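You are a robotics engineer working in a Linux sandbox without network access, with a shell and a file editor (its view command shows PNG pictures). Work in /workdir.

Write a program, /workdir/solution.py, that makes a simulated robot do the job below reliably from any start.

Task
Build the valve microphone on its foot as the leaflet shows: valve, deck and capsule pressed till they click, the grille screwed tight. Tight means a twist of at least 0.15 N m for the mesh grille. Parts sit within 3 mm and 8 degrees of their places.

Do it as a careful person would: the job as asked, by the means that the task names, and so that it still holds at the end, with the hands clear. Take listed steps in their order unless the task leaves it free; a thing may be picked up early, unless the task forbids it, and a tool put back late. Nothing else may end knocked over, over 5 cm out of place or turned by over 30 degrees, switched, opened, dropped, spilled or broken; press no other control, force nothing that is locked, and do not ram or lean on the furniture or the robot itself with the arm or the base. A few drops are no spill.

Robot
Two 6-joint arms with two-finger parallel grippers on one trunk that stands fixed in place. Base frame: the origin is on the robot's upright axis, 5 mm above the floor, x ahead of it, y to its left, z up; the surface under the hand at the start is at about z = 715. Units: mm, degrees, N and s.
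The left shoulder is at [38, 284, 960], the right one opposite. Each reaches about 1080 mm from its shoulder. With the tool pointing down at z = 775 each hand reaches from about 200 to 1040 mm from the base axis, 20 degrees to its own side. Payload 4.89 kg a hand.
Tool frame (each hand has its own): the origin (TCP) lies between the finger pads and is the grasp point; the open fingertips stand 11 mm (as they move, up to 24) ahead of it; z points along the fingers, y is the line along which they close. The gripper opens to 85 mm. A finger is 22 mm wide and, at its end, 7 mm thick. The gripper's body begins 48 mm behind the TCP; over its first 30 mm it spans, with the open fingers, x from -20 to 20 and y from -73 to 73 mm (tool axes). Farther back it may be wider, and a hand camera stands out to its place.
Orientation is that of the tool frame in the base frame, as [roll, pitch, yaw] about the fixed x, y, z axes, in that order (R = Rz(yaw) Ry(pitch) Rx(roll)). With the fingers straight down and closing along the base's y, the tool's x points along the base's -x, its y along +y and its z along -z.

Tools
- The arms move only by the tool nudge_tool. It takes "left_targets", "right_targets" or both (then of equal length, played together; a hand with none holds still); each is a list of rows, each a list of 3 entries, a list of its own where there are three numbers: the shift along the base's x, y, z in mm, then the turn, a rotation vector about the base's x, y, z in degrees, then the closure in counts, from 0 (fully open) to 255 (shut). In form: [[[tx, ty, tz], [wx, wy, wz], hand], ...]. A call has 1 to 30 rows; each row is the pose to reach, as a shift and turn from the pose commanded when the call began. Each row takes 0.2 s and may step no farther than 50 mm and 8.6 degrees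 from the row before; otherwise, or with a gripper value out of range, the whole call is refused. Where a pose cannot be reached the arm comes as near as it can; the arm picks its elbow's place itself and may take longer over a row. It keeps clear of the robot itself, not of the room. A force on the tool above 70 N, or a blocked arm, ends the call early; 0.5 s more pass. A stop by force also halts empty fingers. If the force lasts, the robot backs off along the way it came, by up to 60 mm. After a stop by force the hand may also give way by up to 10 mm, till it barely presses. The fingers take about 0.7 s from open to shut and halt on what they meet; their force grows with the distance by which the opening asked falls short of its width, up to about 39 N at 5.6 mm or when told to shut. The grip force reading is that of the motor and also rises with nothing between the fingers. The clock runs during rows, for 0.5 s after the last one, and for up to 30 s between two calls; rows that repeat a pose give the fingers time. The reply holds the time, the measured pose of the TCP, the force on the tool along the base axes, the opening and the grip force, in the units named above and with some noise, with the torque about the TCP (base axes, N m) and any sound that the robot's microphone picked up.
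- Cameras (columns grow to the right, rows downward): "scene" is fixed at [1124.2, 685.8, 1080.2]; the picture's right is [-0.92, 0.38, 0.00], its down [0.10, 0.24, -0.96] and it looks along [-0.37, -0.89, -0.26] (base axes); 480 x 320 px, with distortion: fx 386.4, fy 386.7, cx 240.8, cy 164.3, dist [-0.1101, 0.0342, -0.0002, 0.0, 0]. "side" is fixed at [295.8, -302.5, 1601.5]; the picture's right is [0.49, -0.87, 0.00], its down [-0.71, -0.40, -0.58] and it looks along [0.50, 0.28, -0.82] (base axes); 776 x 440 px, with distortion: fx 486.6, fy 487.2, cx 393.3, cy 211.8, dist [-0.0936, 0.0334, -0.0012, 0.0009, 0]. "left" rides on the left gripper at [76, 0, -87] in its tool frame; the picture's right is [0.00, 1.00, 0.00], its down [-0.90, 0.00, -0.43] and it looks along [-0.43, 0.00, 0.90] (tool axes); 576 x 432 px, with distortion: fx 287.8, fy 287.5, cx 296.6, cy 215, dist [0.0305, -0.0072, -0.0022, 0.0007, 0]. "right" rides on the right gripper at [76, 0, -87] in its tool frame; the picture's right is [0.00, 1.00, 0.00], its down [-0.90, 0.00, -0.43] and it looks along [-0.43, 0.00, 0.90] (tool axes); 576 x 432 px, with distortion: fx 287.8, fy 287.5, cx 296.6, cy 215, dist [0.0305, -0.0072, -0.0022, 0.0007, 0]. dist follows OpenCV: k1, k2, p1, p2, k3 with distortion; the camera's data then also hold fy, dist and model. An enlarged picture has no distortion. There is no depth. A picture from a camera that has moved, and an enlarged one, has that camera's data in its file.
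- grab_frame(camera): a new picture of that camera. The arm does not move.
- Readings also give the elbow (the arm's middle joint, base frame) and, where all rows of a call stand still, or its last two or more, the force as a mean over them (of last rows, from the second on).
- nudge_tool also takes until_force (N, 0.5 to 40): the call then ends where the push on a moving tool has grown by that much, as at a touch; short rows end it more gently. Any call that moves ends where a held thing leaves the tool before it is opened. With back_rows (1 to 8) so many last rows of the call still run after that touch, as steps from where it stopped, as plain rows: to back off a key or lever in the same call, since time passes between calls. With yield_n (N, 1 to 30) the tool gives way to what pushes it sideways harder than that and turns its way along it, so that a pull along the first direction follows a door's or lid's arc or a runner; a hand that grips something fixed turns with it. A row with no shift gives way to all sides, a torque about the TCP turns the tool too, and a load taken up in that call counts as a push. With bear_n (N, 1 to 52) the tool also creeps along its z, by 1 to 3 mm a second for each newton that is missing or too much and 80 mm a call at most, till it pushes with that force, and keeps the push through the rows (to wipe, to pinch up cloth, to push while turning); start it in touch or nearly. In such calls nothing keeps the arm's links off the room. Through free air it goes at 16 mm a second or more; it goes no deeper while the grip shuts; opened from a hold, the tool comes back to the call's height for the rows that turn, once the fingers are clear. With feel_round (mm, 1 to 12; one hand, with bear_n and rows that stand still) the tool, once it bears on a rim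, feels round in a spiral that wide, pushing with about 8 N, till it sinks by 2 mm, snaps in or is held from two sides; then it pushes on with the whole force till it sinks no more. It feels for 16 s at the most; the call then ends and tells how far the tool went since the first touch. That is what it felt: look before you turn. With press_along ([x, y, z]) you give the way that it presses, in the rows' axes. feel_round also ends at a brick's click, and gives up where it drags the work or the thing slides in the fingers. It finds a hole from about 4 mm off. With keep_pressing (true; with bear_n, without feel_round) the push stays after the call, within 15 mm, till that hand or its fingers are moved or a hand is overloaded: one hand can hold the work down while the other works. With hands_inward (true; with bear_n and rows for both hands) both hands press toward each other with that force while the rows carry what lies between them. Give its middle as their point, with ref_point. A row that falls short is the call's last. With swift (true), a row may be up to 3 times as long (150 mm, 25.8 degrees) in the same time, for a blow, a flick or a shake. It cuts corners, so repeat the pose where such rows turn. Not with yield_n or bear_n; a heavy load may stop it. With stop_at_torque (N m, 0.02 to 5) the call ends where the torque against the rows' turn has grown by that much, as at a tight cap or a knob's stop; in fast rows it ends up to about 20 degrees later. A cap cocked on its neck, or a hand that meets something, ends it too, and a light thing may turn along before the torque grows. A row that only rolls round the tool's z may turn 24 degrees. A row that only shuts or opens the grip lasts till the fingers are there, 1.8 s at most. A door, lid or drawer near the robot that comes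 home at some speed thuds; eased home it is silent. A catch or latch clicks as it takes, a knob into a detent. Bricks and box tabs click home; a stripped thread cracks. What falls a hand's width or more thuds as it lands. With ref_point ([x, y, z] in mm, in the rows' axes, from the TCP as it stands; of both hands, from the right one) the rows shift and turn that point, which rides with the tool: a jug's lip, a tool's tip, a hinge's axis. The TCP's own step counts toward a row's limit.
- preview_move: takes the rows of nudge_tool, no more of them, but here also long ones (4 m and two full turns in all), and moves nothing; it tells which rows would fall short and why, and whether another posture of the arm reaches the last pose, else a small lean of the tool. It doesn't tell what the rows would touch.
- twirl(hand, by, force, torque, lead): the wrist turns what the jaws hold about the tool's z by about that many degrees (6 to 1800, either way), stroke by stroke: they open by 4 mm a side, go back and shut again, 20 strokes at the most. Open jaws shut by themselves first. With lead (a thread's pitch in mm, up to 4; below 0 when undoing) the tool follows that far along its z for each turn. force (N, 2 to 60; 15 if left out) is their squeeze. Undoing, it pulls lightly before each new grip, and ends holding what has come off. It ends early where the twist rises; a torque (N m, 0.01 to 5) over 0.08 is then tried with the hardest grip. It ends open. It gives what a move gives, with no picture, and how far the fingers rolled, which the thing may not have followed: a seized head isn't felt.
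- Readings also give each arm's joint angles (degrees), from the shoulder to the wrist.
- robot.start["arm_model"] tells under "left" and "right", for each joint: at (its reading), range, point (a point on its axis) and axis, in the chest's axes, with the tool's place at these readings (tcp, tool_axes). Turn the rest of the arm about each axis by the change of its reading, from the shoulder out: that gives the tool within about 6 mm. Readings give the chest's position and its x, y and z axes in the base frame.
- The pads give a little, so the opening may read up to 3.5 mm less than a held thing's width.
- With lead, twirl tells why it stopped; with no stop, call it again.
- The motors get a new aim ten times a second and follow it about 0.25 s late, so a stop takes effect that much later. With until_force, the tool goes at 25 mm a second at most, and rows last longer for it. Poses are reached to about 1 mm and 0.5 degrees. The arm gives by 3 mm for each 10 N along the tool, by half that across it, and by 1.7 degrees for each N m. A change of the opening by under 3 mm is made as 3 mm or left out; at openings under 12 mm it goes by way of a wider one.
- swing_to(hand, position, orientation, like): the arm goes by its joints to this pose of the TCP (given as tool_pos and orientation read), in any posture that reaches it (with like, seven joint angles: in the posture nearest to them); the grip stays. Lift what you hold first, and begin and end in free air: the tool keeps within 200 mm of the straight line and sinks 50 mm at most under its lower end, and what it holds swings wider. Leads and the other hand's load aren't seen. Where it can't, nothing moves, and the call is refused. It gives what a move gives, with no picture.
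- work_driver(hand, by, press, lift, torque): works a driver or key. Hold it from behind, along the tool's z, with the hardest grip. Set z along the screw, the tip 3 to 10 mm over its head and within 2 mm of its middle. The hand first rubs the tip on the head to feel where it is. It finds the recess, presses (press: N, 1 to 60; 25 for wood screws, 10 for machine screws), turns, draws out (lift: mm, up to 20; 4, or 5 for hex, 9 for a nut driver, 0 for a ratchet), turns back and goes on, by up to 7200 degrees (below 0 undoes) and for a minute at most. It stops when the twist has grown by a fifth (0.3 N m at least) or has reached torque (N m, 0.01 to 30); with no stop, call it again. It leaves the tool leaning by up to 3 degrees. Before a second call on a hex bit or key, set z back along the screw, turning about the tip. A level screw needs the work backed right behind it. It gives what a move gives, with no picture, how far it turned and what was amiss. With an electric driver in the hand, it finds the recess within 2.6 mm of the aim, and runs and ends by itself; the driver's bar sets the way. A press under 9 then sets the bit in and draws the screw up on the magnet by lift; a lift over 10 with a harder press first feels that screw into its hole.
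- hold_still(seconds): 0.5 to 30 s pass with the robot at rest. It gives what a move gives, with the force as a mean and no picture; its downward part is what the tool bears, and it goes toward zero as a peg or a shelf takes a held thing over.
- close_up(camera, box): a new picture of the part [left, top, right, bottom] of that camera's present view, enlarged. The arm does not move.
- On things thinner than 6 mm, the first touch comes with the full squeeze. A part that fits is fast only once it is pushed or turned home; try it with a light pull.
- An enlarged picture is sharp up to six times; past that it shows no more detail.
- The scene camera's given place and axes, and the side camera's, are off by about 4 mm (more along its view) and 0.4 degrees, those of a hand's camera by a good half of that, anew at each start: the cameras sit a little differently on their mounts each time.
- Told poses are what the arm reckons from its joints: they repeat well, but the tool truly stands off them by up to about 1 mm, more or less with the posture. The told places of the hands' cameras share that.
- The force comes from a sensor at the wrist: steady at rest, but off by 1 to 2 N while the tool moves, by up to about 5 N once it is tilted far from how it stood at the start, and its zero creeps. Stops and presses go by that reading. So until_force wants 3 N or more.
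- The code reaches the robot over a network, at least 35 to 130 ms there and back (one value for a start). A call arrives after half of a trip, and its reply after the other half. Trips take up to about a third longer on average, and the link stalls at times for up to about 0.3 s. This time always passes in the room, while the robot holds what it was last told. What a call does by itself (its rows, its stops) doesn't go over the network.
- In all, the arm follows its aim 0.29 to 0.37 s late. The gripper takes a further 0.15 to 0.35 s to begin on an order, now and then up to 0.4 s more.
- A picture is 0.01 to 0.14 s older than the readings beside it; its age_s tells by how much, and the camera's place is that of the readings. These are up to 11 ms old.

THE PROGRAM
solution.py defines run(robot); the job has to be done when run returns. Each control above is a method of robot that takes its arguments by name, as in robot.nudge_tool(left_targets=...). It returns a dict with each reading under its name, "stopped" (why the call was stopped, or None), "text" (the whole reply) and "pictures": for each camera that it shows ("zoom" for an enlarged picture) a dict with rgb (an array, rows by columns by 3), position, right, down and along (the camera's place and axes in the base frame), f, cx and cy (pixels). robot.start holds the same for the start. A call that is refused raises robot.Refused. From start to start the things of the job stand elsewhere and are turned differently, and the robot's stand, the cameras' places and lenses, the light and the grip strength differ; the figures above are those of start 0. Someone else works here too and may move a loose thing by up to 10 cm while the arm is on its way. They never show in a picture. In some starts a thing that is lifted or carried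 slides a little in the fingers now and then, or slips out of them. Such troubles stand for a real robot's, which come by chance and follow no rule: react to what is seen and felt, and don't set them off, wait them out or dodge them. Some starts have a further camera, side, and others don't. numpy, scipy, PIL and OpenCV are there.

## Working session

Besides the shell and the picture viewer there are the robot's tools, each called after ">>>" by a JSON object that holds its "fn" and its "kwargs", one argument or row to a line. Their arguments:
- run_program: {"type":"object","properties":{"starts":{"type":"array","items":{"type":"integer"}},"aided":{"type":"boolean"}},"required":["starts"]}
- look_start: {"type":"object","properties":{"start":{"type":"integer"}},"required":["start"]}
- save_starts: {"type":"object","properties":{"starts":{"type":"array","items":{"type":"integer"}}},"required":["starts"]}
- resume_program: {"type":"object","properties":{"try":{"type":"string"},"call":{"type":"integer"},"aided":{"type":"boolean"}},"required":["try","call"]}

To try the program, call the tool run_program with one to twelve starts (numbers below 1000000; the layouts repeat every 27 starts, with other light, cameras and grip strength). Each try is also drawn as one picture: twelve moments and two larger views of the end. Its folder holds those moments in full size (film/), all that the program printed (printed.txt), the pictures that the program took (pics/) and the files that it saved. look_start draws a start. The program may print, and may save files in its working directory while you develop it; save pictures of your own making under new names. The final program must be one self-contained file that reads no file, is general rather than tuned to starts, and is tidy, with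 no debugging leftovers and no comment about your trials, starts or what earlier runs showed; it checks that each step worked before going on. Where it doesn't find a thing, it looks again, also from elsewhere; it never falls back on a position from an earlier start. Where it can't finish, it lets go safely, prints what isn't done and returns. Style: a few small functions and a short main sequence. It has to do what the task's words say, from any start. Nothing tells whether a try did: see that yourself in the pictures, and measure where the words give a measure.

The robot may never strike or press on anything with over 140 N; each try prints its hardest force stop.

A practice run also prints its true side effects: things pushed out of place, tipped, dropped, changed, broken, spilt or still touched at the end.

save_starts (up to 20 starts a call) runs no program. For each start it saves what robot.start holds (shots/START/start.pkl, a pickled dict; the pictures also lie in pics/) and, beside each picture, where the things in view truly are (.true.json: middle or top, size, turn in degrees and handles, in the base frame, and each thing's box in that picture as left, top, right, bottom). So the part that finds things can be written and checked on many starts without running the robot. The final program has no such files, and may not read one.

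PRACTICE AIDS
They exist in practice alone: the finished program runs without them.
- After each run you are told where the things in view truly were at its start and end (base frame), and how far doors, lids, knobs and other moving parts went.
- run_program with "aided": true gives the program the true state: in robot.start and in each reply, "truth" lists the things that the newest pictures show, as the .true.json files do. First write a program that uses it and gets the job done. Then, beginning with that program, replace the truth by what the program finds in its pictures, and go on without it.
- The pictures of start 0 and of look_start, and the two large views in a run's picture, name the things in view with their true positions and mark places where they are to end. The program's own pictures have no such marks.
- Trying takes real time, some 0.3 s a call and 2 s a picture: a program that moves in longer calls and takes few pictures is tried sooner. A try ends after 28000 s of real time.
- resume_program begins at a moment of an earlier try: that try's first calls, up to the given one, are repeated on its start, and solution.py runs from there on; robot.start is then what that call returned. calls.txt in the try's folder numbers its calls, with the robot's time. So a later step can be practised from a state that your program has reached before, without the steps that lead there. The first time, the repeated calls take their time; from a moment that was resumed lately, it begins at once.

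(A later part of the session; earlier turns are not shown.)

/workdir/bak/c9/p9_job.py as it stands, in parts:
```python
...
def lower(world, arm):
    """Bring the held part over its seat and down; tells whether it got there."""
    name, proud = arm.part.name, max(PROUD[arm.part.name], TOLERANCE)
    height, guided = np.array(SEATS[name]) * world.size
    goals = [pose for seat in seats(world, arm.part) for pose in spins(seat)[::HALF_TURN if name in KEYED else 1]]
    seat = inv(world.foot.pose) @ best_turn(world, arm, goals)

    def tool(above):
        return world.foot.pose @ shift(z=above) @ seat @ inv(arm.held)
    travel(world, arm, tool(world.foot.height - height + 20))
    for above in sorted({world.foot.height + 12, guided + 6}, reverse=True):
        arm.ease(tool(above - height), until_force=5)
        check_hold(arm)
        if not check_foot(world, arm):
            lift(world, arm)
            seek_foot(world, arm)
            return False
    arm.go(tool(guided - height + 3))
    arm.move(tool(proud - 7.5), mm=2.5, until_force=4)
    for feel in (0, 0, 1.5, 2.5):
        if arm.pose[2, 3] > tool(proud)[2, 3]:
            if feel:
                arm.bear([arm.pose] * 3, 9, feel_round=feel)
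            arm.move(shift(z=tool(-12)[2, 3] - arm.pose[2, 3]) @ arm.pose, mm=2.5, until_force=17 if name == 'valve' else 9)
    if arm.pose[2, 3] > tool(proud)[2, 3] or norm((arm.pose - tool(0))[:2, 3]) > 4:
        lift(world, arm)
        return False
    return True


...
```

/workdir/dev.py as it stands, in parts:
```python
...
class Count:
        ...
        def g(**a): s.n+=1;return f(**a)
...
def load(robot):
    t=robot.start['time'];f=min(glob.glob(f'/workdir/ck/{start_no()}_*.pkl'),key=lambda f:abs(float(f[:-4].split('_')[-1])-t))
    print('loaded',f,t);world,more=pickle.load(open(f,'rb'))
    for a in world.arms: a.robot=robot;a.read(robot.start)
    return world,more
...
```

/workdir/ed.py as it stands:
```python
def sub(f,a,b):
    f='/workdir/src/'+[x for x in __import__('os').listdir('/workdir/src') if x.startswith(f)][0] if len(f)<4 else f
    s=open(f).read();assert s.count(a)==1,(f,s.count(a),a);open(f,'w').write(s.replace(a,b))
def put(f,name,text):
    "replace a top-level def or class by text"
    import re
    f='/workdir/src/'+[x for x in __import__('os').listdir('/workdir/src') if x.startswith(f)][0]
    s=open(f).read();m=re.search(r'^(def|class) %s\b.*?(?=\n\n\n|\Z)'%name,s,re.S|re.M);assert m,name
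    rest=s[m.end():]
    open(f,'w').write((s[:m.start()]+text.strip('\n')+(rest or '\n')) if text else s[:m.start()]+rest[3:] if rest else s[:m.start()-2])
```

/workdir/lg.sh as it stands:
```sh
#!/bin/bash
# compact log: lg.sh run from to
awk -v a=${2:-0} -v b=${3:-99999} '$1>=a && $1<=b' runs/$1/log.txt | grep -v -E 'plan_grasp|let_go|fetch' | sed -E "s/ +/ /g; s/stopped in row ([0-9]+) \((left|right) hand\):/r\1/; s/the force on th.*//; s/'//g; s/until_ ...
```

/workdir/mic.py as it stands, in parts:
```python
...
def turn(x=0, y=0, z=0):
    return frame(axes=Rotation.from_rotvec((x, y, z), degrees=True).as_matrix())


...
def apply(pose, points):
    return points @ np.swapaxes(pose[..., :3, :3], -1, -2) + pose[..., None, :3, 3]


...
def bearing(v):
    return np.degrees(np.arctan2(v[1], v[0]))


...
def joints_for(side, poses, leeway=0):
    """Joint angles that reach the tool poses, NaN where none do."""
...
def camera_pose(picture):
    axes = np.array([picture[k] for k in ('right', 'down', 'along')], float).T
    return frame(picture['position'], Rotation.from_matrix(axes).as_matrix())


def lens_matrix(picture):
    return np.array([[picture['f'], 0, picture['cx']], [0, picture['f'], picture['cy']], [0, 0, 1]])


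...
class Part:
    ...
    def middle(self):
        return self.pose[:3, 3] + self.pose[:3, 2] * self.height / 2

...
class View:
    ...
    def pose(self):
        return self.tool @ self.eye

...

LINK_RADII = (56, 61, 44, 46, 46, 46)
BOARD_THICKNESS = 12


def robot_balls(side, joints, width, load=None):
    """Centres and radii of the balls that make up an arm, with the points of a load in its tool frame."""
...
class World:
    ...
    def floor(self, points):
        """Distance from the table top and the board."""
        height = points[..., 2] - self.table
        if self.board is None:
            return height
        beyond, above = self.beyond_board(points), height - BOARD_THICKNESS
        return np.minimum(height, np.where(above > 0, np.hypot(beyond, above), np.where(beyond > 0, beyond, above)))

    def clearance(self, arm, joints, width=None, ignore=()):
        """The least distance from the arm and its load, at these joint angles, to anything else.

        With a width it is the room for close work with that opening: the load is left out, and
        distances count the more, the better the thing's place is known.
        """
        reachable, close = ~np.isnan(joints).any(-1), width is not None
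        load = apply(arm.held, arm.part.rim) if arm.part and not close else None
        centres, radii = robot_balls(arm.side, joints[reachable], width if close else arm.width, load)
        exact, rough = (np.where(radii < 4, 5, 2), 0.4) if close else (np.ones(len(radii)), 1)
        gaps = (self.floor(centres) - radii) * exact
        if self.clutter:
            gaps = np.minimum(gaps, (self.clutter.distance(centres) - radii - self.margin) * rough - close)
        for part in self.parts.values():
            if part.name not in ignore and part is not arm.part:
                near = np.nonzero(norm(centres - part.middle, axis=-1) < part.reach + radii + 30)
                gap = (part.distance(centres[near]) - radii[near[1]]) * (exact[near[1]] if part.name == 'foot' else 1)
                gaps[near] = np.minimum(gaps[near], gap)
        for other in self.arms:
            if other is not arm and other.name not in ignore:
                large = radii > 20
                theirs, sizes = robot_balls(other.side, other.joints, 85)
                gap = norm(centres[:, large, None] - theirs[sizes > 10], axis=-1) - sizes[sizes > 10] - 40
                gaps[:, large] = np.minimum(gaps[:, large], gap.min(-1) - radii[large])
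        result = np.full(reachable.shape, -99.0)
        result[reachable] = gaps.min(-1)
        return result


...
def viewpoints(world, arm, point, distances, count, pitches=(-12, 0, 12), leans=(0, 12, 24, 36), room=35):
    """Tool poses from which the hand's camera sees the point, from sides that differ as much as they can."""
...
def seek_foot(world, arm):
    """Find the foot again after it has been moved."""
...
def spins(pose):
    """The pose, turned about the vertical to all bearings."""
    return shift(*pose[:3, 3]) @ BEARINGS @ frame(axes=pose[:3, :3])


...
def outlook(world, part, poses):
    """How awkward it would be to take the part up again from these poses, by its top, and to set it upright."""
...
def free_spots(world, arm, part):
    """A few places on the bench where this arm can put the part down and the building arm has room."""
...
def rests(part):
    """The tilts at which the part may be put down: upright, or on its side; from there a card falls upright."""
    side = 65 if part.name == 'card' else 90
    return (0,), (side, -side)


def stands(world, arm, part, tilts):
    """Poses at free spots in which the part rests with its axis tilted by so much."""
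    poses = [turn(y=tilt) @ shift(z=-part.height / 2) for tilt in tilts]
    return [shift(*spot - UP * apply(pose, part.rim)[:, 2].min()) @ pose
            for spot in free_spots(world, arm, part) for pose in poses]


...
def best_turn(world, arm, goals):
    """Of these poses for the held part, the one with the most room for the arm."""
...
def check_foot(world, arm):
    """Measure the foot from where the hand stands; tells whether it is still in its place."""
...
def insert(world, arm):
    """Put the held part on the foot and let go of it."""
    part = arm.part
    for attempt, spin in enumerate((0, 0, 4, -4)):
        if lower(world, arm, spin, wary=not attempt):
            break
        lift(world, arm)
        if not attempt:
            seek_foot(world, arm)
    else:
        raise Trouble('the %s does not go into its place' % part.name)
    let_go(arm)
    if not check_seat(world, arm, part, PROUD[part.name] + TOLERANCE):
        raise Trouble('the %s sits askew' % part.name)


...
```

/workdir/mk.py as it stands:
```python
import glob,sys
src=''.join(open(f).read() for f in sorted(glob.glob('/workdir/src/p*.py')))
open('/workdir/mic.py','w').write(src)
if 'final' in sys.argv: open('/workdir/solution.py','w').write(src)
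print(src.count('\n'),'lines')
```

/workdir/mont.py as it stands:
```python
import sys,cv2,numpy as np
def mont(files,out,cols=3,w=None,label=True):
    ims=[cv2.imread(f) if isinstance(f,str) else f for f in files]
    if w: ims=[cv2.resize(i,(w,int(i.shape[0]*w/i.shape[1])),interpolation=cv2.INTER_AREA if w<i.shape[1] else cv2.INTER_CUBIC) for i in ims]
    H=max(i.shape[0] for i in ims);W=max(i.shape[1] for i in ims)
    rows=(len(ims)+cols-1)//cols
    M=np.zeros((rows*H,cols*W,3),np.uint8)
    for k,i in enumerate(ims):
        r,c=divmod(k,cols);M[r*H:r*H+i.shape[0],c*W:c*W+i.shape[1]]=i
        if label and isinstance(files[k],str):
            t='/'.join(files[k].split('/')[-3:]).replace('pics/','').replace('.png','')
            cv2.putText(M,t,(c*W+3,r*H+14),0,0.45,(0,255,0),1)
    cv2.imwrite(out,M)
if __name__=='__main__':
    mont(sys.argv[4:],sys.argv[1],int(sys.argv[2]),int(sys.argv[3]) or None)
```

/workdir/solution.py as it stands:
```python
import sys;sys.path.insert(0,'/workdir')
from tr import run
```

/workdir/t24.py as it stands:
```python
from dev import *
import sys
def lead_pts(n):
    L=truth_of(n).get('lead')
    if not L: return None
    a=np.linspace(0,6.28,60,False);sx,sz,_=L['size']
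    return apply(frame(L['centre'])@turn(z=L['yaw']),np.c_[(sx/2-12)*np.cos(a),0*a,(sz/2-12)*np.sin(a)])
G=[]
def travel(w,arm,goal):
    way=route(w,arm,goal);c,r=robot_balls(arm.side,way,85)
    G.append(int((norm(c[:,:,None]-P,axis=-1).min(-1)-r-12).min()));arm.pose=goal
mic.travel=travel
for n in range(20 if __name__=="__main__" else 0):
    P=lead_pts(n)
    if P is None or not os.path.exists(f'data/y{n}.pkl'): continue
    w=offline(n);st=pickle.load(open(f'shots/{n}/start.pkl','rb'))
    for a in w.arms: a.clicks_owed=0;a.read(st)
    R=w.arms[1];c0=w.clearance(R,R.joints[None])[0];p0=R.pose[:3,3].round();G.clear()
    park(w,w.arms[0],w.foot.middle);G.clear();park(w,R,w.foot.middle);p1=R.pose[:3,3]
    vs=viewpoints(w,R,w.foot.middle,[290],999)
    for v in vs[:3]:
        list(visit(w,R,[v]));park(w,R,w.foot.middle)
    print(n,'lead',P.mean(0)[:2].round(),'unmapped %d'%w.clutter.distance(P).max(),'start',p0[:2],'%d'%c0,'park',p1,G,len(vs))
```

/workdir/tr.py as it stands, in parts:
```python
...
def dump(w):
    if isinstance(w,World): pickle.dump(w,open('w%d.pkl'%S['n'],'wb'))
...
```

View /workdir/runs/068_start14/film.png

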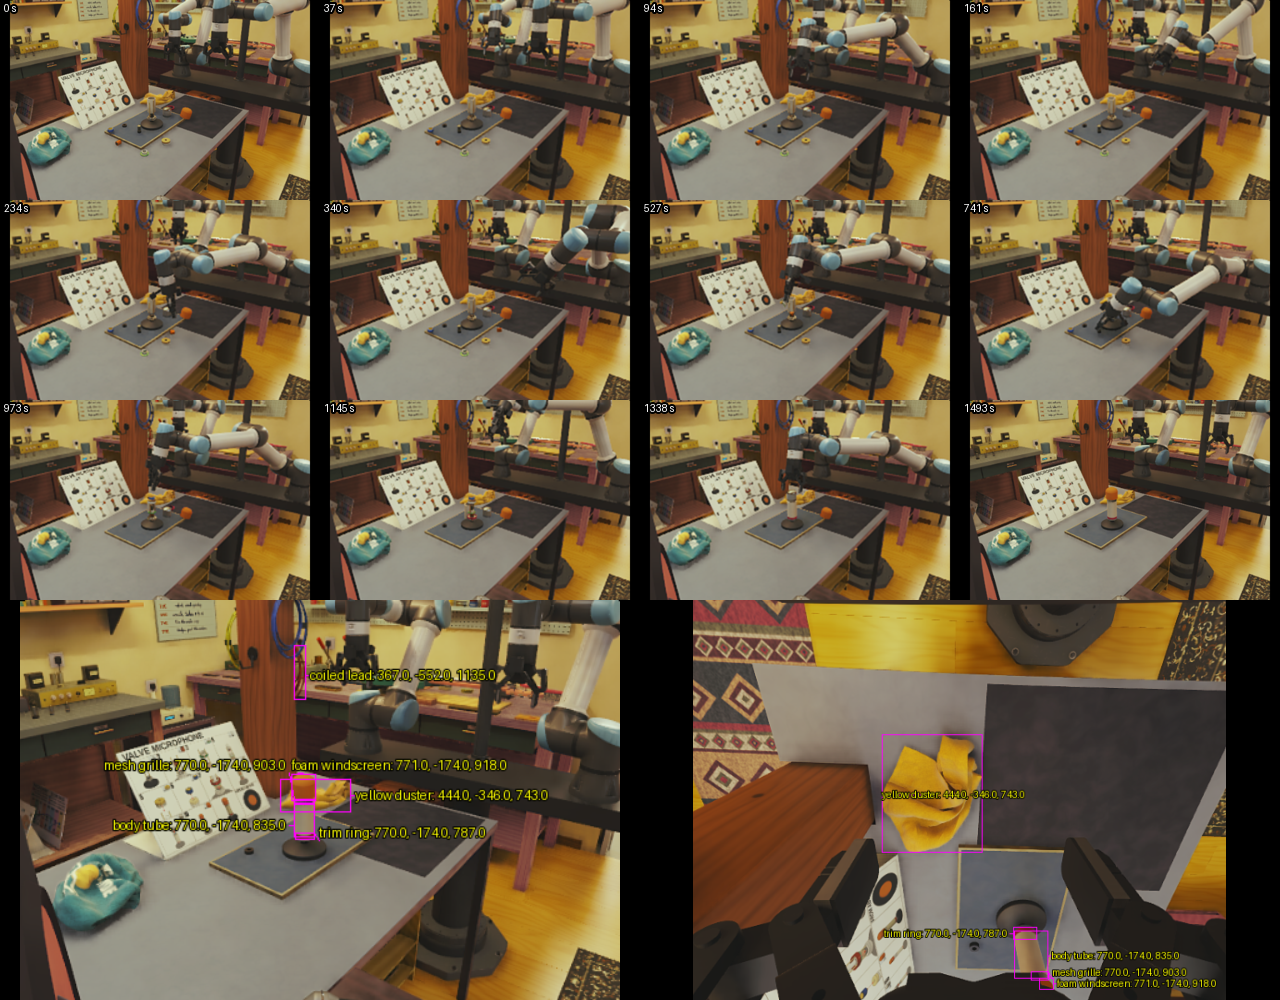

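```bash
cd /workdir && W=140 ./lg.sh 068_start14 246 345 | grep -v examine; python3 - <<'E'
import glob,json
for n in range(20):
    f=glob.glob(f'/workdir/shots/{n}/pics/*scene.json')
    if f: d=json.load(open(f[0]));print(n,[round(x) for x in d['position']],[round(x,2) for x in d['along']],end=' | ')
E
```

```text
 246 348.6 pick left can grip(tilt -45 cost 31) 1.00
 249 357.6 fit#25 pick can 1 0.82 [0.58 0.25 1.27] [0.16 0.11 0.] sw -0.72
 249 357.6 fit#27 pick can 3 0.65 [0.13 0.11 -0.03] [-0.3 0.17 -0.] sw -1.04
 253 363.9 fit#28 check_hold can 1 0.82 [-0.18 0.05 0.56] [0.18 -0.02 -0.] sw -0.53
 253 363.9 fit#29 check_hold can 1 0.85 [0.01 0.15 1.42] [0.85 -0.29 0.] sw -1.02
 254 366.6 insert left
 254 366.6 lower left
 257 372.7 fit#30 check_hold can 1 0.89 [-0.56 0.04 0.2] [0.04 0.94 -0.] sw -0.52
 257 372.7 fit#31 check_hold can 1 0.89 [-0.56 0.05 0.21] [0.07 0.96 -0.] sw -0.53
 258 372.7 fit#32 check_foot foot 1 0.91 [-0.2 0.11 -0.] [0. 0. 0.16] sw -0.00
 260 377.2 fit#33 check_hold can 1 0.77 [0.02 0.01 -0.] [0.01 -0.19 0.] sw -0.52
 260 377.2 fit#34 check_hold can 1 0.71 [-0.95 0.29 -0.8] [1.47 4.5 -0.] sw -0.52
 261 377.2 fit#35 check_foot foot 1 0.85 [0.54 0.09 0.01] [0. 0. -0.11] sw 0.05
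 263 380.1 > l {uf: 4} [756.4,-179.4,824.8] F [2.0,1.2,-0.6] M [-0.14,0.08,-0.09] w 20.8 r6 
 264 381.5 > l {uf: 9} [756.3,-179.5,824.8] F [1.8,1.6,0.1] M [-0.18,0.06,-0.11] w 20.8 r5 
 265 382.9 > l {uf: 9} [756.2,-179.6,824.8] F [1.7,1.6,-0.1] M [-0.18,0.03,-0.08] w 20.8 r4 
 266 400.2 > l {bear_n: 9,feel_round: 1.5} [755.5,-179.1,824.7] F [3.8,-0.1,5.6] M [-0.11,-0.16,-0.12] w 20.8 
 267 401.7 > l {uf: 9} [755.6,-179.2,824.7] F [2.8,1.2,0.6] M [-0.22,0.0,-0.14] w 20.8 r4 
 268 419.0 > l {bear_n: 9,feel_round: 2.5} [756.3,-179.5,824.4] F [-3.9,-5.0,6.7] M [-0.39,0.19,-0.14] w 20.8 
 269 420.4 > l {uf: 9} [756.2,-179.4,824.3] F [2.0,1.4,0.6] M [-0.15,-0.01,-0.12] w 20.8 r5 
 270 425.4 seek_foot left
 283 454.1 fit#37 seek_foot foot 3 0.75 [-0.71 -0.36 0.11] [-0. 0. 0.04] sw 0.04
 283 454.1 fit#39 seek_foot foot 3 0.76 [0.01 0.03 -0.17] [0. 0. -0.01] sw 0.04
 283 454.1 lower left
 287 466.6 fit#40 check_hold can 1 0.91 [-0.33 -0.04 -4.2] [-0.12 1.38 -0.] sw -0.69
 287 466.6 fit#41 check_hold can 1 0.91 [-0.38 -0.05 -4.59] [-0.23 1.36 -0.] sw -0.52
 288 466.6 fit#42 check_foot foot 1 0.90 [0.41 0.32 0.] [0. 0. 0.12] sw 0.05
 290 470.9 fit#43 check_hold can 1 0.85 [-0.13 0.01 -0.4] [0.04 0.54 -0.] sw -0.71
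 290 470.9 fit#44 check_hold can 1 0.85 [-0.13 0.02 -0.43] [0.06 0.49 -0.] sw -0.69
 291 470.9 fit#45 check_foot foot 1 0.85 [0.19 -0.2 -0.02] [0. 0. -0.13] sw -0.05
 293 474.1 > l {uf: 4} [756.6,-178.9,826.4] F [1.7,1.4,0.0] M [-0.18,0.1,-0.12] w 20.8 r7 
 295 476.9 check_seat left can 2.50
 296 476.9 fit#46 check_seat can 1 0.87 [-0.66 -0.15 1.77] [0.72 0.72 -0.] sw -0.64
 301 487.3 fit#48 check_seat can 3 0.84 [-0.19 -0.26 0.23] [0.33 0.22 -0.] sw 0.09
 301 487.3 check_seat left can 2.50
 302 487.3 fit#49 check_seat can 1 0.91 [-0.45 -0.68 1.13] [0.32 0.02 -0.] sw -0.54
 303 488.7 CHECKPOINT card MB 708 real 501
 303 488.7 ===== card
 308 500.2 fit#57 keyed card 2 0.85 [-0.01 -0.01 0.03] [0. -0. -0.33] sw -0.28
 308 500.2 pick left card grip(tilt -45 cost 34) 1.00
 312 511.5 fit#58 pick card 1 0.86 [0.12 0.26 0.13] [0. -0. -0.11] sw -0.24
 312 511.5 fit#60 pick card 3 0.82 [0.1 0.13 -0.17] [0. -0. -0.06] sw -0.18
 316 517.9 fit#61 check_hold card 1 0.81 [-0.2 0.24 0.24] [0.1 0.06 -0.] sw 0.02
 316 517.9 fit#62 check_hold card 1 0.81 [-0.16 0.24 0.5] [0.33 0.06 -0.] sw -0.18
 317 520.5 insert left
 317 520.5 lower left
 321 532.6 fit#63 check_hold card 1 0.26 [0.04 1.38 0.72] [0.03 0.41 -3.21] sw 0.04
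 321 532.6 fit#64 check_hold card 1 0.70 [-2.3 0.04 -0.91] [1.25 -4.75 -10.15] sw 0.01
 322 532.6 fit#65 check_foot foot 1 0.85 [-0.34 0.07 0.02] [-0. 0. -0.12] sw 0.21
 324 534.1 fit#66 check_hold card 1 0.76 [-0.05 0.01 -0.17] [0.1 0.02 -0.25] sw 0.01
 324 534.1 fit#67 check_hold card 1 0.75 [-0.05 0.03 -0.16] [0.5 0.06 -0.51] sw 0.01
 325 534.1 fit#68 check_foot foot 1 0.79 [-0.12 0.15 -0.] [-0. -0. 0.6] sw 0.20
 327 537.2 > l {uf: 4} [755.9,-187.7,894.2] F [1.4,2.6,0.2] M [-0.16,0.07,-0.06] w 23.0 r7 
 328 538.5 > l {uf: 9} [755.7,-187.8,894.0] F [2.2,2.1,1.1] M [-0.19,0.08,-0.07] w 23.0 r4 
 329 539.9 > l {uf: 9} [755.9,-187.9,894.2] F [1.4,2.1,0.7] M [-0.11,0.14,-0.02] w 23.0 r4 
 330 550.0 > l {bear_n: 9,feel_round: 1.5} [755.4,-187.1,894.0] F [2.1,1.7,0.9] M [-0.2,0.11,-0.08] w 22.7 r3 it sank and bears again,or is 
 331 551.5 > l {uf: 9} [755.4,-187.1,894.0] F [2.1,2.0,0.9] M [-0.15,0.11,-0.06] w 22.7 r5 
 332 568.8 > l {bear_n: 9,feel_round: 2.5} [756.0,-185.0,893.4] F [15.1,-2.6,4.9] M [-0.25,-0.15,-0.27] w 22.7 
 333 570.2 > l {uf: 9} [756.1,-185.1,893.2] F [3.0,1.5,1.9] M [-0.18,0.19,-0.01] w 22.7 r4 
 334 572.7 seek_foot left
 339 583.7 > heard: thud l {} [809.9,9.1,1039.2] F [-1.6,0.1,-1.7] M [-0.13,-0.08,0.07] w 0.0 r11 the held thing left the tool; the commande
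 339 583.7 !! Lost the card slipped out of the fingers
 339 583.7 empty_hands
 343 589.5 find_parts
0 [1124, 686, 1080] [-0.37, -0.89, -0.26] | 1 [1358, 808, 1140] [-0.63, -0.73, -0.28] | 2 [760, 1050, 1153] [-0.02, -0.94, -0.34] | 3 [1181, 682, 1286] [-0.52, -0.72, -0.46] | 4 [1492, 64, 1266] [-0.8, -0.37, -0.46] | 5 [764, 1101, 1179] [0.01, -0.94, -0.35] | 6 [1590, 130, 1164] [-0.93, -0.22, -0.3] | 7 [816, 1835, 1476] [0.02, -0.93, -0.38] | 8 [1023, 694, 1231] [-0.38, -0.82, -0.43] | 9 [1076, 552, 1171] [-0.36, -0.85, -0.38] | 10 [142, -570, 1228] [0.66, 0.61, -0.44] | 11 [122, 536, 1144] [0.66, -0.69, -0.3] | 12 [1350, 972, 1145] [-0.64, -0.71, -0.29] | 13 [-97, -55, 1185] [0.94, 0.03, -0.33] | 14 [1678, 518, 1349] [-0.75, -0.53, -0.4] | 15 [704, 1093, 1256] [0.06, -0.91, -0.41] | 16 [14, 121, 1246] [0.82, -0.4, -0.4] | 17 [1066, 993, 1371] [-0.26, -0.87, -0.42] | 18 [1210, 929, 1233] [-0.44, -0.78, -0.44] | 19 [1196, 1015, 1304] [-0.35, -0.86, -0.37] | 
```

```bash
cd /workdir && python3 - <<'E'
from dev import *
ims=[]
for n in (14,6,7,12):
    st=pickle.load(open(f'shots/{n}/start.pkl','rb'));p=st['pictures']['scene']
    im=cv2.resize(p['rgb'][...,::-1],None,fx=2,fy=2,interpolation=cv2.INTER_CUBIC)
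    P=np.array([(0,0,z) for z in range(900,1700,50)],float)
    c=apply(inv(camera_pose(p)),P);uv=cv2.projectPoints(c,np.zeros(3),np.zeros(3),lens_matrix(p).astype(float),np.array(p.get('dist',[0]*5),float))[0][:,0]
    for q in uv: cv2.circle(im,tuple((q*2).astype(int).clip(-999,9999).tolist()),3,(0,255,0),-1)
    ims.append(cv2.resize(im,(800,540)))
cv2.imwrite('v/mast.png',np.vstack([np.hstack(ims[:2]),np.hstack(ims[2:])]))
E
```

```text
(no output)
```

View /workdir/v/mast.png

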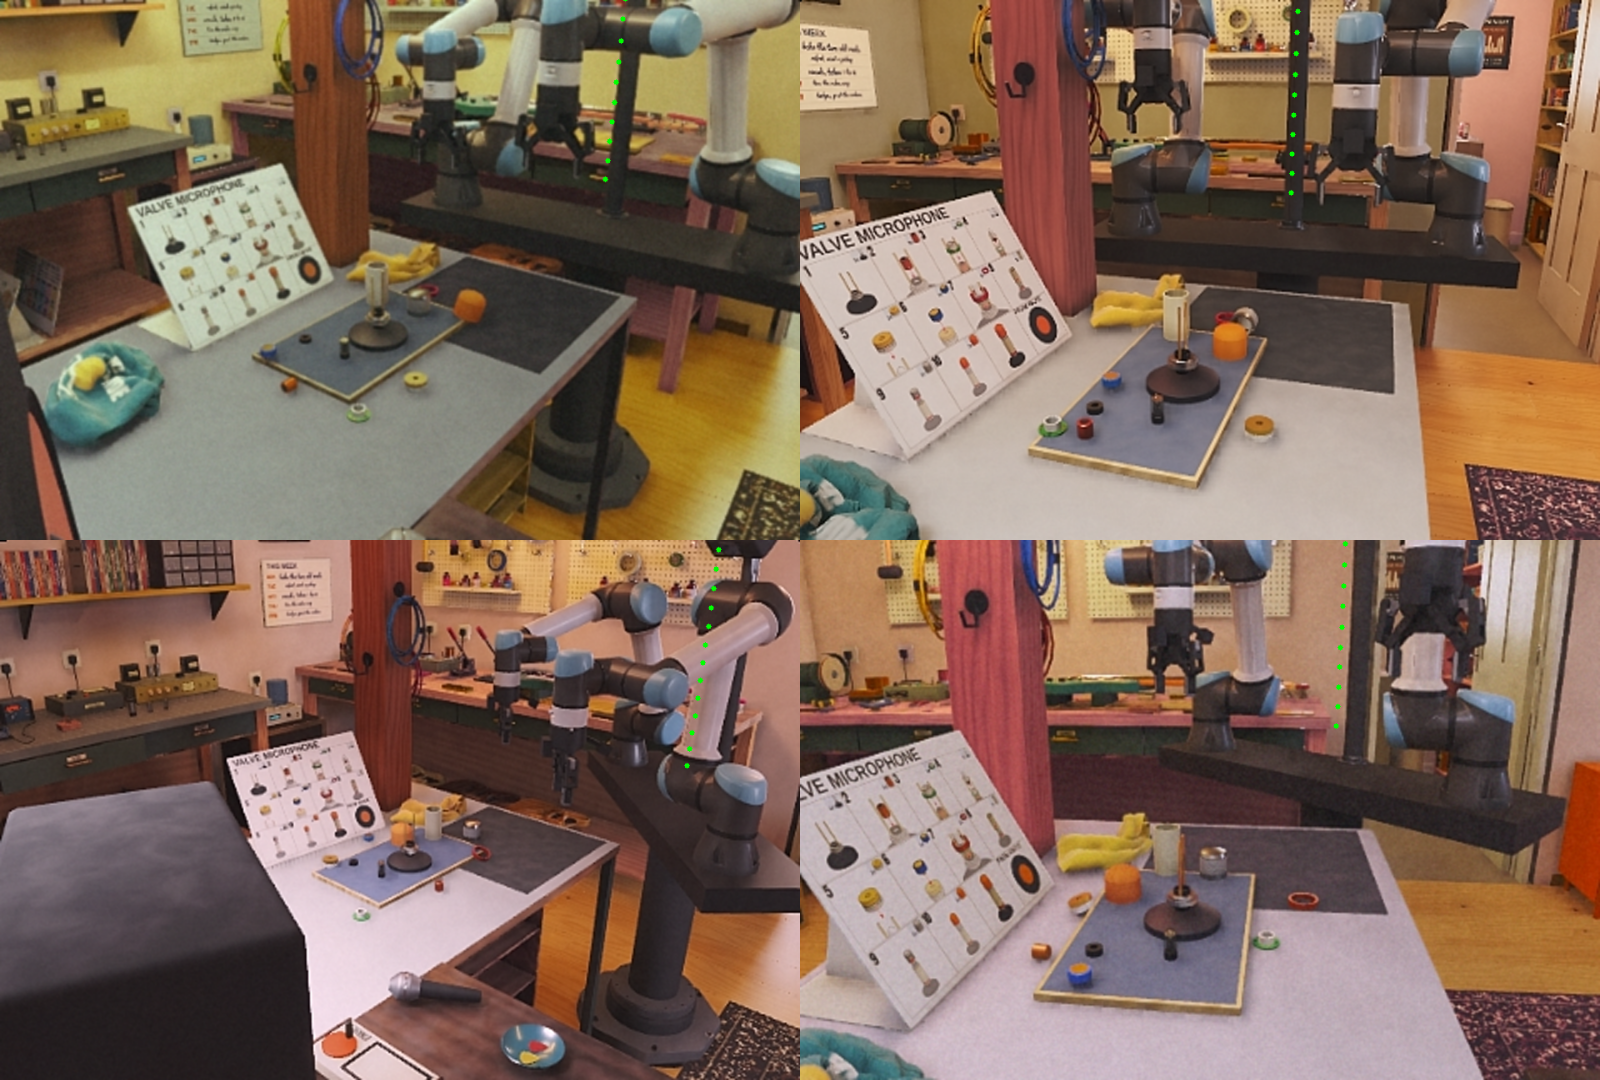

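```bash
cd /workdir && cp -r src bak/c11 && python3 - <<'E'
from ed import *
sub('p5','''LINK_RADII = (56, 61, 44, 46, 46, 46)
''','''LINK_RADII = (56, 61, 44, 46, 46, 46)
MAST_PLACE, MAST_RADIUS = (-55, 0), 25
''')
sub('p5','''        gaps = (self.floor(centres) - radii) * exact
''','''        gaps = (self.floor(centres) - radii) * exact
        gaps = np.minimum(gaps, norm(centres[..., :2] - MAST_PLACE, axis=-1) - MAST_RADIUS - radii)
''')
sub('p9','''        if not attempt:
            seek_foot(world, arm)
''','''        if not check_foot(world, arm):
            seek_foot(world, arm)
''')
E
python3 mk.py; cat > t28.py <<'E'
from t24 import *
for n in (16,11,4):
    w=pickle.load(open(f'runs/067_start{n}/w.pkl','rb'))
    for s in w.scans[6:]:
        c,r=robot_balls(1,joints_for(1,s.view.tool,10),85);print(n,s.view.pose[:3,3].round(),s.view.pose[:3,2],'mast %d'%(norm(c[:,:2]-MAST_PLACE,axis=1)-25-r).min())
    towers=w.clutter.towers;arm=w.arms[0];tower=np.r_[towers[norm(towers-(400,-400),axis=1).argmin()],1200]
    print([(p@arm.eye)[:3,3].round().tolist() for p in viewpoints(w, arm, tower, (480, 560, 640), 3, (70, 85), (0,), 90)])
E
python3 t28.py
```

```text
1730 lines
16 [ 305.  -89. 1247.] [ 0.26 -0.96  0.1 ] mast 222
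16 [ 112.   -5. 1095.] [ 0.47 -0.81  0.36] mast 71
16 [ 304.  -90. 1246.] [ 0.26 -0.96  0.1 ] mast 221
16 [ 111.   -5. 1095.] [ 0.48 -0.81  0.35] mast 70
16 [ 428.  -76. 1121.] [ 0.   -0.93  0.35] mast 199
[[179.0, -67.0, 1246.0], [274.0, 53.0, 1108.0], [273.0, 58.0, 1254.0]]
11 [ 256.   82. 1250.] [ 0.26 -0.96  0.09] mast 218
11 [ 620.   33. 1250.] [-0.5  -0.86  0.09] mast 216
11 [ 236.  158. 1259.] [ 0.25 -0.96  0.09] mast 207
11 [ 619.   33. 1250.] [-0.5  -0.86  0.09] mast 216
11 [  41.  -34. 1129.] [ 0.67 -0.66  0.34] mast -23
[[256.0, 138.0, 1259.0], [639.0, 13.0, 1250.0], [123.0, 79.0, 1113.0]]
4 [ 367. -113. 1250.] [ 0.01 -1.    0.09] mast 187
4 [ 245. -133. 1124.] [ 0.25 -0.9   0.35] mast 166
4 [ 203.   19. 1100.] [ 0.25 -0.9   0.35] mast 169
4 [  52.  -45. 1099.] [ 0.47 -0.81  0.35] mast -1
[[232.0, 94.0, 1266.0], [233.0, 90.0, 1099.0]]
```

```bash
cd /workdir && W=150 ./lg.sh 066_start14 230 245; grep -E "^23[5-9]|^24[01]" runs/066_start14/calls.txt; ls ck | grep ^14_
```

```text
 239 302.3 = 1.00
 239 302.3 ===== can
 239 302.3 !! Lost the can cannot be gripped where it seems to be
 239 302.3 empty_hands
 241 334.7 seek_foot left
235 302.5 s close_up
236 302.6 s close_up
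237 302.7 s close_up
238 302.8 s close_up
239 302.8 s close_up
240 333.8 s nudge_tool
241 334.7 s nudge_tool
14_1026.2.pkl
14_1197.9.pkl
14_1448.3.pkl
14_160.9.pkl
14_162.3.pkl
14_167.6.pkl
14_488.7.pkl
14_716.6.pkl
14_778.6.pkl
14_862.5.pkl
14_974.5.pkl
```

```bash
cd /workdir && python3 - <<'E'
from dev import *
w=pickle.load(open('runs/066_start14/w239.pkl','rb'));pickle.dump((w,239),open('ck/14_302.8.pkl','wb'))
E
echo press > STOP
```

```text
(no output)
```

>>> {"fn": "resume_program", "kwargs": {
  "try": "066_start14",
  "call": 239
}}

```text
start 14: the program ran to its end; ended at 1392 s after 609 calls; force stops 0; side effects: none; picture: runs/069_start14/film.png
truly, at the start (base frame, mm): transformer can middle [997.0, -200.0, 736.0], turned -92.0 degrees; round circuit card middle [984.0, -56.0, 732.0], turned 87.0 degrees; trim ring middle [519.0, -225.0, 730.0], turned -39.0 degrees; body tube middle [639.0, -278.0, 780.0], turned -143.0 degrees; foam windscreen middle [576.0, -80.0, 759.0], turned -35.0 degrees; miniature valve middle [869.0, -180.0, 760.0], turned 178.0 degrees; capsule deck middle [860.0, -27.0, 734.0], turned 24.0 degrees; microphone capsule middle [950.0, -299.0, 747.0], turned 99.0 degrees; mesh grille middle [633.0, -173.0, 763.0], turned 163.0 degrees; yellow duster middle [444.0, -346.0, 743.0], its own corners [[350.0, -343.0, 726.0], [455.0, -332.0, 726.0], [537.0, -416.0, 726.0], [360.0, -408.0, 726.0]], 30% lying open; coiled lead middle [367.0, -552.0, 1135.0], turned -92.0 degrees
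truly, at the end (base frame, mm): transformer can middle [535.0, -167.0, 736.0], turned -22.0 degrees; round circuit card middle [984.0, -56.0, 732.0], turned 87.0 degrees; trim ring middle [519.0, -225.0, 730.0], turned -39.0 degrees; body tube middle [639.0, -278.0, 780.0], turned -143.0 degrees; foam windscreen middle [576.0, -80.0, 759.0], turned -35.0 degrees; miniature valve middle [869.0, -180.0, 760.0], turned 178.0 degrees; capsule deck middle [671.0, -116.0, 747.0], turned 48.0 degrees; microphone capsule middle [950.0, -299.0, 747.0], turned 99.0 degrees; mesh grille middle [633.0, -173.0, 763.0], turned 163.0 degrees; yellow duster middle [444.0, -346.0, 743.0], its own corners [[350.0, -343.0, 726.0], [455.0, -332.0, 726.0], [537.0, -416.0, 726.0], [360.0, -408.0, 726.0]], 30% lying open; coiled lead middle [367.0, -552.0, 1135.0], turned -92.0 degrees; microphone foot middle [771.0, -176.0, 805.0], turned 178.0 degrees; microphone job board middle [770.0, -202.0, 731.0], turned 178.0 degrees
Mishap: the can is not where it was
Mishap: the can slipped out of the fingers
Mishap: the can cannot be gripped where it seems to be
Mishap: the can cannot be gripped where it seems to be
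EXC RuntimeError('too many mishaps')
built 0 t 1391.4 real 1197 can@240 MB 739
```

```bash
cd /workdir && rm STOP; cat > sl.sh <<'E'
#!/bin/bash
# short log: sl.sh run from to
awk -v a=${2:-0} -v b=${3:-99999} '$1>=a && $1<=b' runs/$1/log.txt | grep -v -E "fit#|let_go| > |CHECKPOINT|check_seat|insert|fetch|= 1.00|empty_hands" | sed -E 's/ +/ /g; s/^ ?([0-9]+) [0-9.]+/\1/; s/left/L/; s/right/R/; s/grip\(tilt //; s/ cost /\//; s/\) ([01])\.00/ f\1/' | cut -c1-90 | paste -sd'|'
E
chmod +x sl.sh; ./sl.sh 069_start14
```

```text
240 ===== can|240 examine L deck|246 pick L deck 15/12 f1|254 set_down L|260 examine R can|266 !! Lost the can is not where it was|270 find_parts|347 ===== can|347 examine L can|354 pick L can 104/40 f0|361 set_down L|366 examine L can|371 pick L can -60/38 f0|379 !! Lost the can slipped out of the fingers|383 seek_foot L|396 find_parts|471 ===== can|471 examine L can|476 pick L can 75/39 f0|483 set_down L|488 examine L can|495 pick L can 104/44 f0|502 set_down L|507 examine L can|512 pick L can -60/41 f0|520 set_down L|525 examine L can|530 pick L can 119/51 f0|538 set_down L|543 examine L can|548 pick L can -60/41 f0|556 set_down L|562 examine L can|569 pick L can 119/60 f0|576 set_down L|582 !! Lost the can cannot be gripped where it seems to be|586 find_parts|661 ===== can|661 examine L can|666 pick L can -60/43 f0|674 set_down L|679 examine L can|684 pick L can 119/76 f0|692 set_down L|697 examine L can|702 pick L can -60/49 f0|710 set_down L|715 examine L can|720 pick L can 119/97 f0|728 set_down L|733 examine L can|738 pick L can -60/68 f0|746 set_down L|751 examine L can|756 pick L can 119/123 f0|764 set_down L|769 !! Lost the can cannot be gripped where it seems to be|773 find_parts|848 Traceback (most recent call last):
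```

```bash
cd /workdir && W=130 ./lg.sh 069_start14 483 548 | grep -v -E "fit#.*(pick)"; ls runs/069_start14/*.pkl | xargs -n1 basename | paste -sd' '
```

```text
 483 702.6 set_down left
 486 710.8 > l {uf: 3} [829.3,-11.8,755.7] F [-0.4,0.9,0.6] M [-0.12,-0.04,-0.01] w 21.1 r10 the force on t
 488 713.8 examine left can
 495 733.7 fit#50 examine can 2 0.66 [0.4 0.1 0.07] [-0.45 -0.16 -0.] sw -1.56
 495 733.7 fit#52 examine can 2 0.75 [-0.4 0.08 -0.07] [0.51 -0.29 0.] sw -1.50
 495 733.7 fit#54 examine can 2 0.75 [-0. 0.01 -0.] [-0.02 0. -0.] sw -1.54
 495 733.7 pick left can grip(tilt 104 cost 44) 0.00
 502 751.8 set_down left
 505 759.7 > l {uf: 3} [539.3,-156.6,756.6] F [-0.2,-0.3,-0.3] M [0.04,0.02,-0.05] w 20.8 r8 
 507 762.7 examine left can
 512 774.0 fit#59 examine can 2 0.60 [-1.11 -0.07 -0.1] [-0.45 0. -0.] sw -1.84
 512 774.0 fit#61 examine can 2 0.65 [1.16 -0.04 0.1] [0.46 -0.03 -0.] sw -1.77
 512 774.0 fit#63 examine can 2 0.66 [0.02 -0. 0.] [0.01 -0. 0.] sw -1.80
 512 774.0 pick left can grip(tilt -60 cost 41) 0.00
 520 795.9 set_down left
 523 804.7 > l {uf: 3} [532.4,-156.1,761.7] F [2.1,2.8,-1.8] M [-0.22,-0.12,-0.33] w 20.8 r8 
 525 807.5 examine left can
 530 821.1 fit#68 examine can 2 0.51 [-0.15 0.46 -2.31] [-0.19 -0.3 -0.] sw -0.52
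 530 821.1 fit#70 examine can 2 0.60 [0.19 0.44 2.32] [0.22 -0.3 0.] sw -0.55
 530 821.1 fit#72 examine can 2 0.58 [0.02 0.01 0.01] [0. -0. 0.] sw -0.50
 530 821.1 pick left can grip(tilt 119 cost 51) 0.00
 538 844.2 set_down left
 541 853.5 > l {uf: 3} [541.0,-152.7,754.4] F [-1.0,0.3,-0.7] M [-0.05,-0.08,-0.01] w 20.8 r9 
 543 856.3 examine left can
 548 867.1 fit#77 examine can 2 0.55 [-0.33 0.51 0.12] [0.23 0.69 -0.] sw -1.76
 548 867.1 fit#79 examine can 2 0.60 [0.27 0.57 -0.19] [-0.54 1.04 0.] sw -1.89
 548 867.1 fit#81 examine can 2 0.60 [-0. 0.02 -0.] [-0.02 0.05 0.] sw -1.91
 548 867.1 pick left can grip(tilt -60 cost 41) 0.00
w254.pkl w266.pkl w361.pkl w379.pkl w483.pkl w502.pkl w520.pkl w538.pkl w556.pkl w576.pkl w582.pkl w674.pkl w692.pkl w710.pkl w728.pkl w746.pkl w764.pkl w769.pkl
```

```bash
cd /workdir && cat > t29.py <<'E'
from dev import *
for k in (361,483,502,520,538,556,576):
    w=pickle.load(open(f'runs/069_start14/w{k}.pkl','rb'));arm=[a for a in w.arms if a.part][0];part=arm.part
    print(k,'now',part.middle.round(),'axis',part.pose[:3,2],'tool z',arm.pose[:3,2])
    pl=turn(z=-bearing(arm.held[2 if abs(arm.held[2, 2]) < 0.7 else 0, :3]))
    for tilts in rests(part):
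        goals=np.vstack([spins(s) for s in stands(w,arm,part,tilts)])@pl
        try: g=best_turn(w,arm,goals);print('    ->',tilts,g[:3,3].round(),g[:3,2],'outlook',outlook(w,part,g[None]),outlook(w,part,goals).reshape(-1,48).min(1),[s.round().tolist() for s in free_spots(w,arm,part)]);break
        except NoWay: pass
E
python3 t29.py; python3 mont.py m1 4 400 runs/069_start14/dbg/*examine_can*.jpg >/dev/null; ls runs/069_start14/dbg/*examine_can* | wc -l
```

```text
361 now [787. -47. 781.] axis [ 0.69 -0.72  0.  ] tool z [ 0.18 -0.19 -0.97]
    -> (90, -90) [ 539. -156.  737.] [-0.92 -0.38  0.  ] outlook [8.41] [  7.61   7.64   7.59   7.57 100.   100.  ] [[851.0, -36.0, 726.0], [551.0, -156.0, 726.0], [991.0, -176.0, 726.0]]
483 now [ 511. -136.  780.] axis [ 0.64  0.77 -0.  ] tool z [-0.17 -0.2  -0.96]
    -> (90, -90) [839. -36. 737.] [-0.38  0.92  0.  ] outlook [7.95] [  7.61   7.64   7.59   7.57 100.   100.  ] [[851.0, -36.0, 726.0], [551.0, -156.0, 726.0], [991.0, -176.0, 726.0]]
502 now [829. -28. 781.] axis [ 0.37 -0.93  0.01] tool z [ 0.1  -0.25 -0.96]
    -> (90, -90) [ 539. -156.  737.] [-0.5  -0.87  0.  ] outlook [8.04] [  7.61   7.64   7.59   7.57 100.   100.  ] [[851.0, -36.0, 726.0], [551.0, -156.0, 726.0], [991.0, -176.0, 726.0]]
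520 now [ 533. -166.  781.] axis [ 0.51  0.86 -0.  ] tool z [-0.26 -0.43 -0.87]
    -> (0,) [ 551. -156.  726.] [0. 0. 1.] outlook [0.] [0. 0. 0.] [[851.0, -36.0, 726.0], [551.0, -156.0, 726.0], [991.0, -176.0, 726.0]]
538 now [ 551. -156.  781.] axis [-0.  0. -1.] tool z [ 0.87 -0.   -0.5 ]
    -> (90, -90) [ 539. -156.  737.] [-0.38 -0.92  0.  ] outlook [8.68] [  7.61   7.64   7.59   7.57 100.   100.  ] [[851.0, -36.0, 726.0], [551.0, -156.0, 726.0], [991.0, -176.0, 726.0]]
556 now [ 535. -167.  781.] axis [ 0.39  0.92 -0.02] tool z [-0.2  -0.47 -0.86]
    -> (0,) [851. -36. 726.] [0. 0. 1.] outlook [0.] [0. 0. 0.] [[851.0, -36.0, 726.0], [551.0, -156.0, 726.0], [991.0, -176.0, 726.0]]
576 now [851. -36. 781.] axis [-0.  0. -1.] tool z [ 0.42 -0.76 -0.5 ]
    -> (90, -90) [ 539. -156.  737.] [-0.38 -0.92  0.  ] outlook [8.68] [  7.61   7.64   7.59   7.57 100.   100.  ] [[851.0, -36.0, 726.0], [551.0, -156.0, 726.0], [991.0, -176.0, 726.0]]
90Traceback (most recent call last):
  File "/workdir/mont.py", line 15, in <module>
    mont(sys.argv[4:],sys.argv[1],int(sys.argv[2]),int(sys.argv[3]) or None)
    ~~~~^^^^^^^^^^^^^^^^^^^^^^^^^^^^^^^^^^^^^^^^^^^^^^^^^^^^^^^^^^^^^^^^^^^^
  File "/workdir/mont.py", line 13, in mont
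    cv2.imwrite(out,M)
    ~~~~~~~~~~~^^^^^^^
cv2.error: OpenCV(4.12.0) /io/opencv/modules/imgcodecs/src/loadsave.cpp:1051: error: (-2:Unspecified error) could not find a writer for the specified extension in function 'imwrite_'
```

```bash
cd /workdir && python3 mont.py v/m1.png 4 400 runs/069_start14/dbg/0{53,54,62,63,71,72,80,81}_examine_can*.jpg
```

```text
(no output)
```

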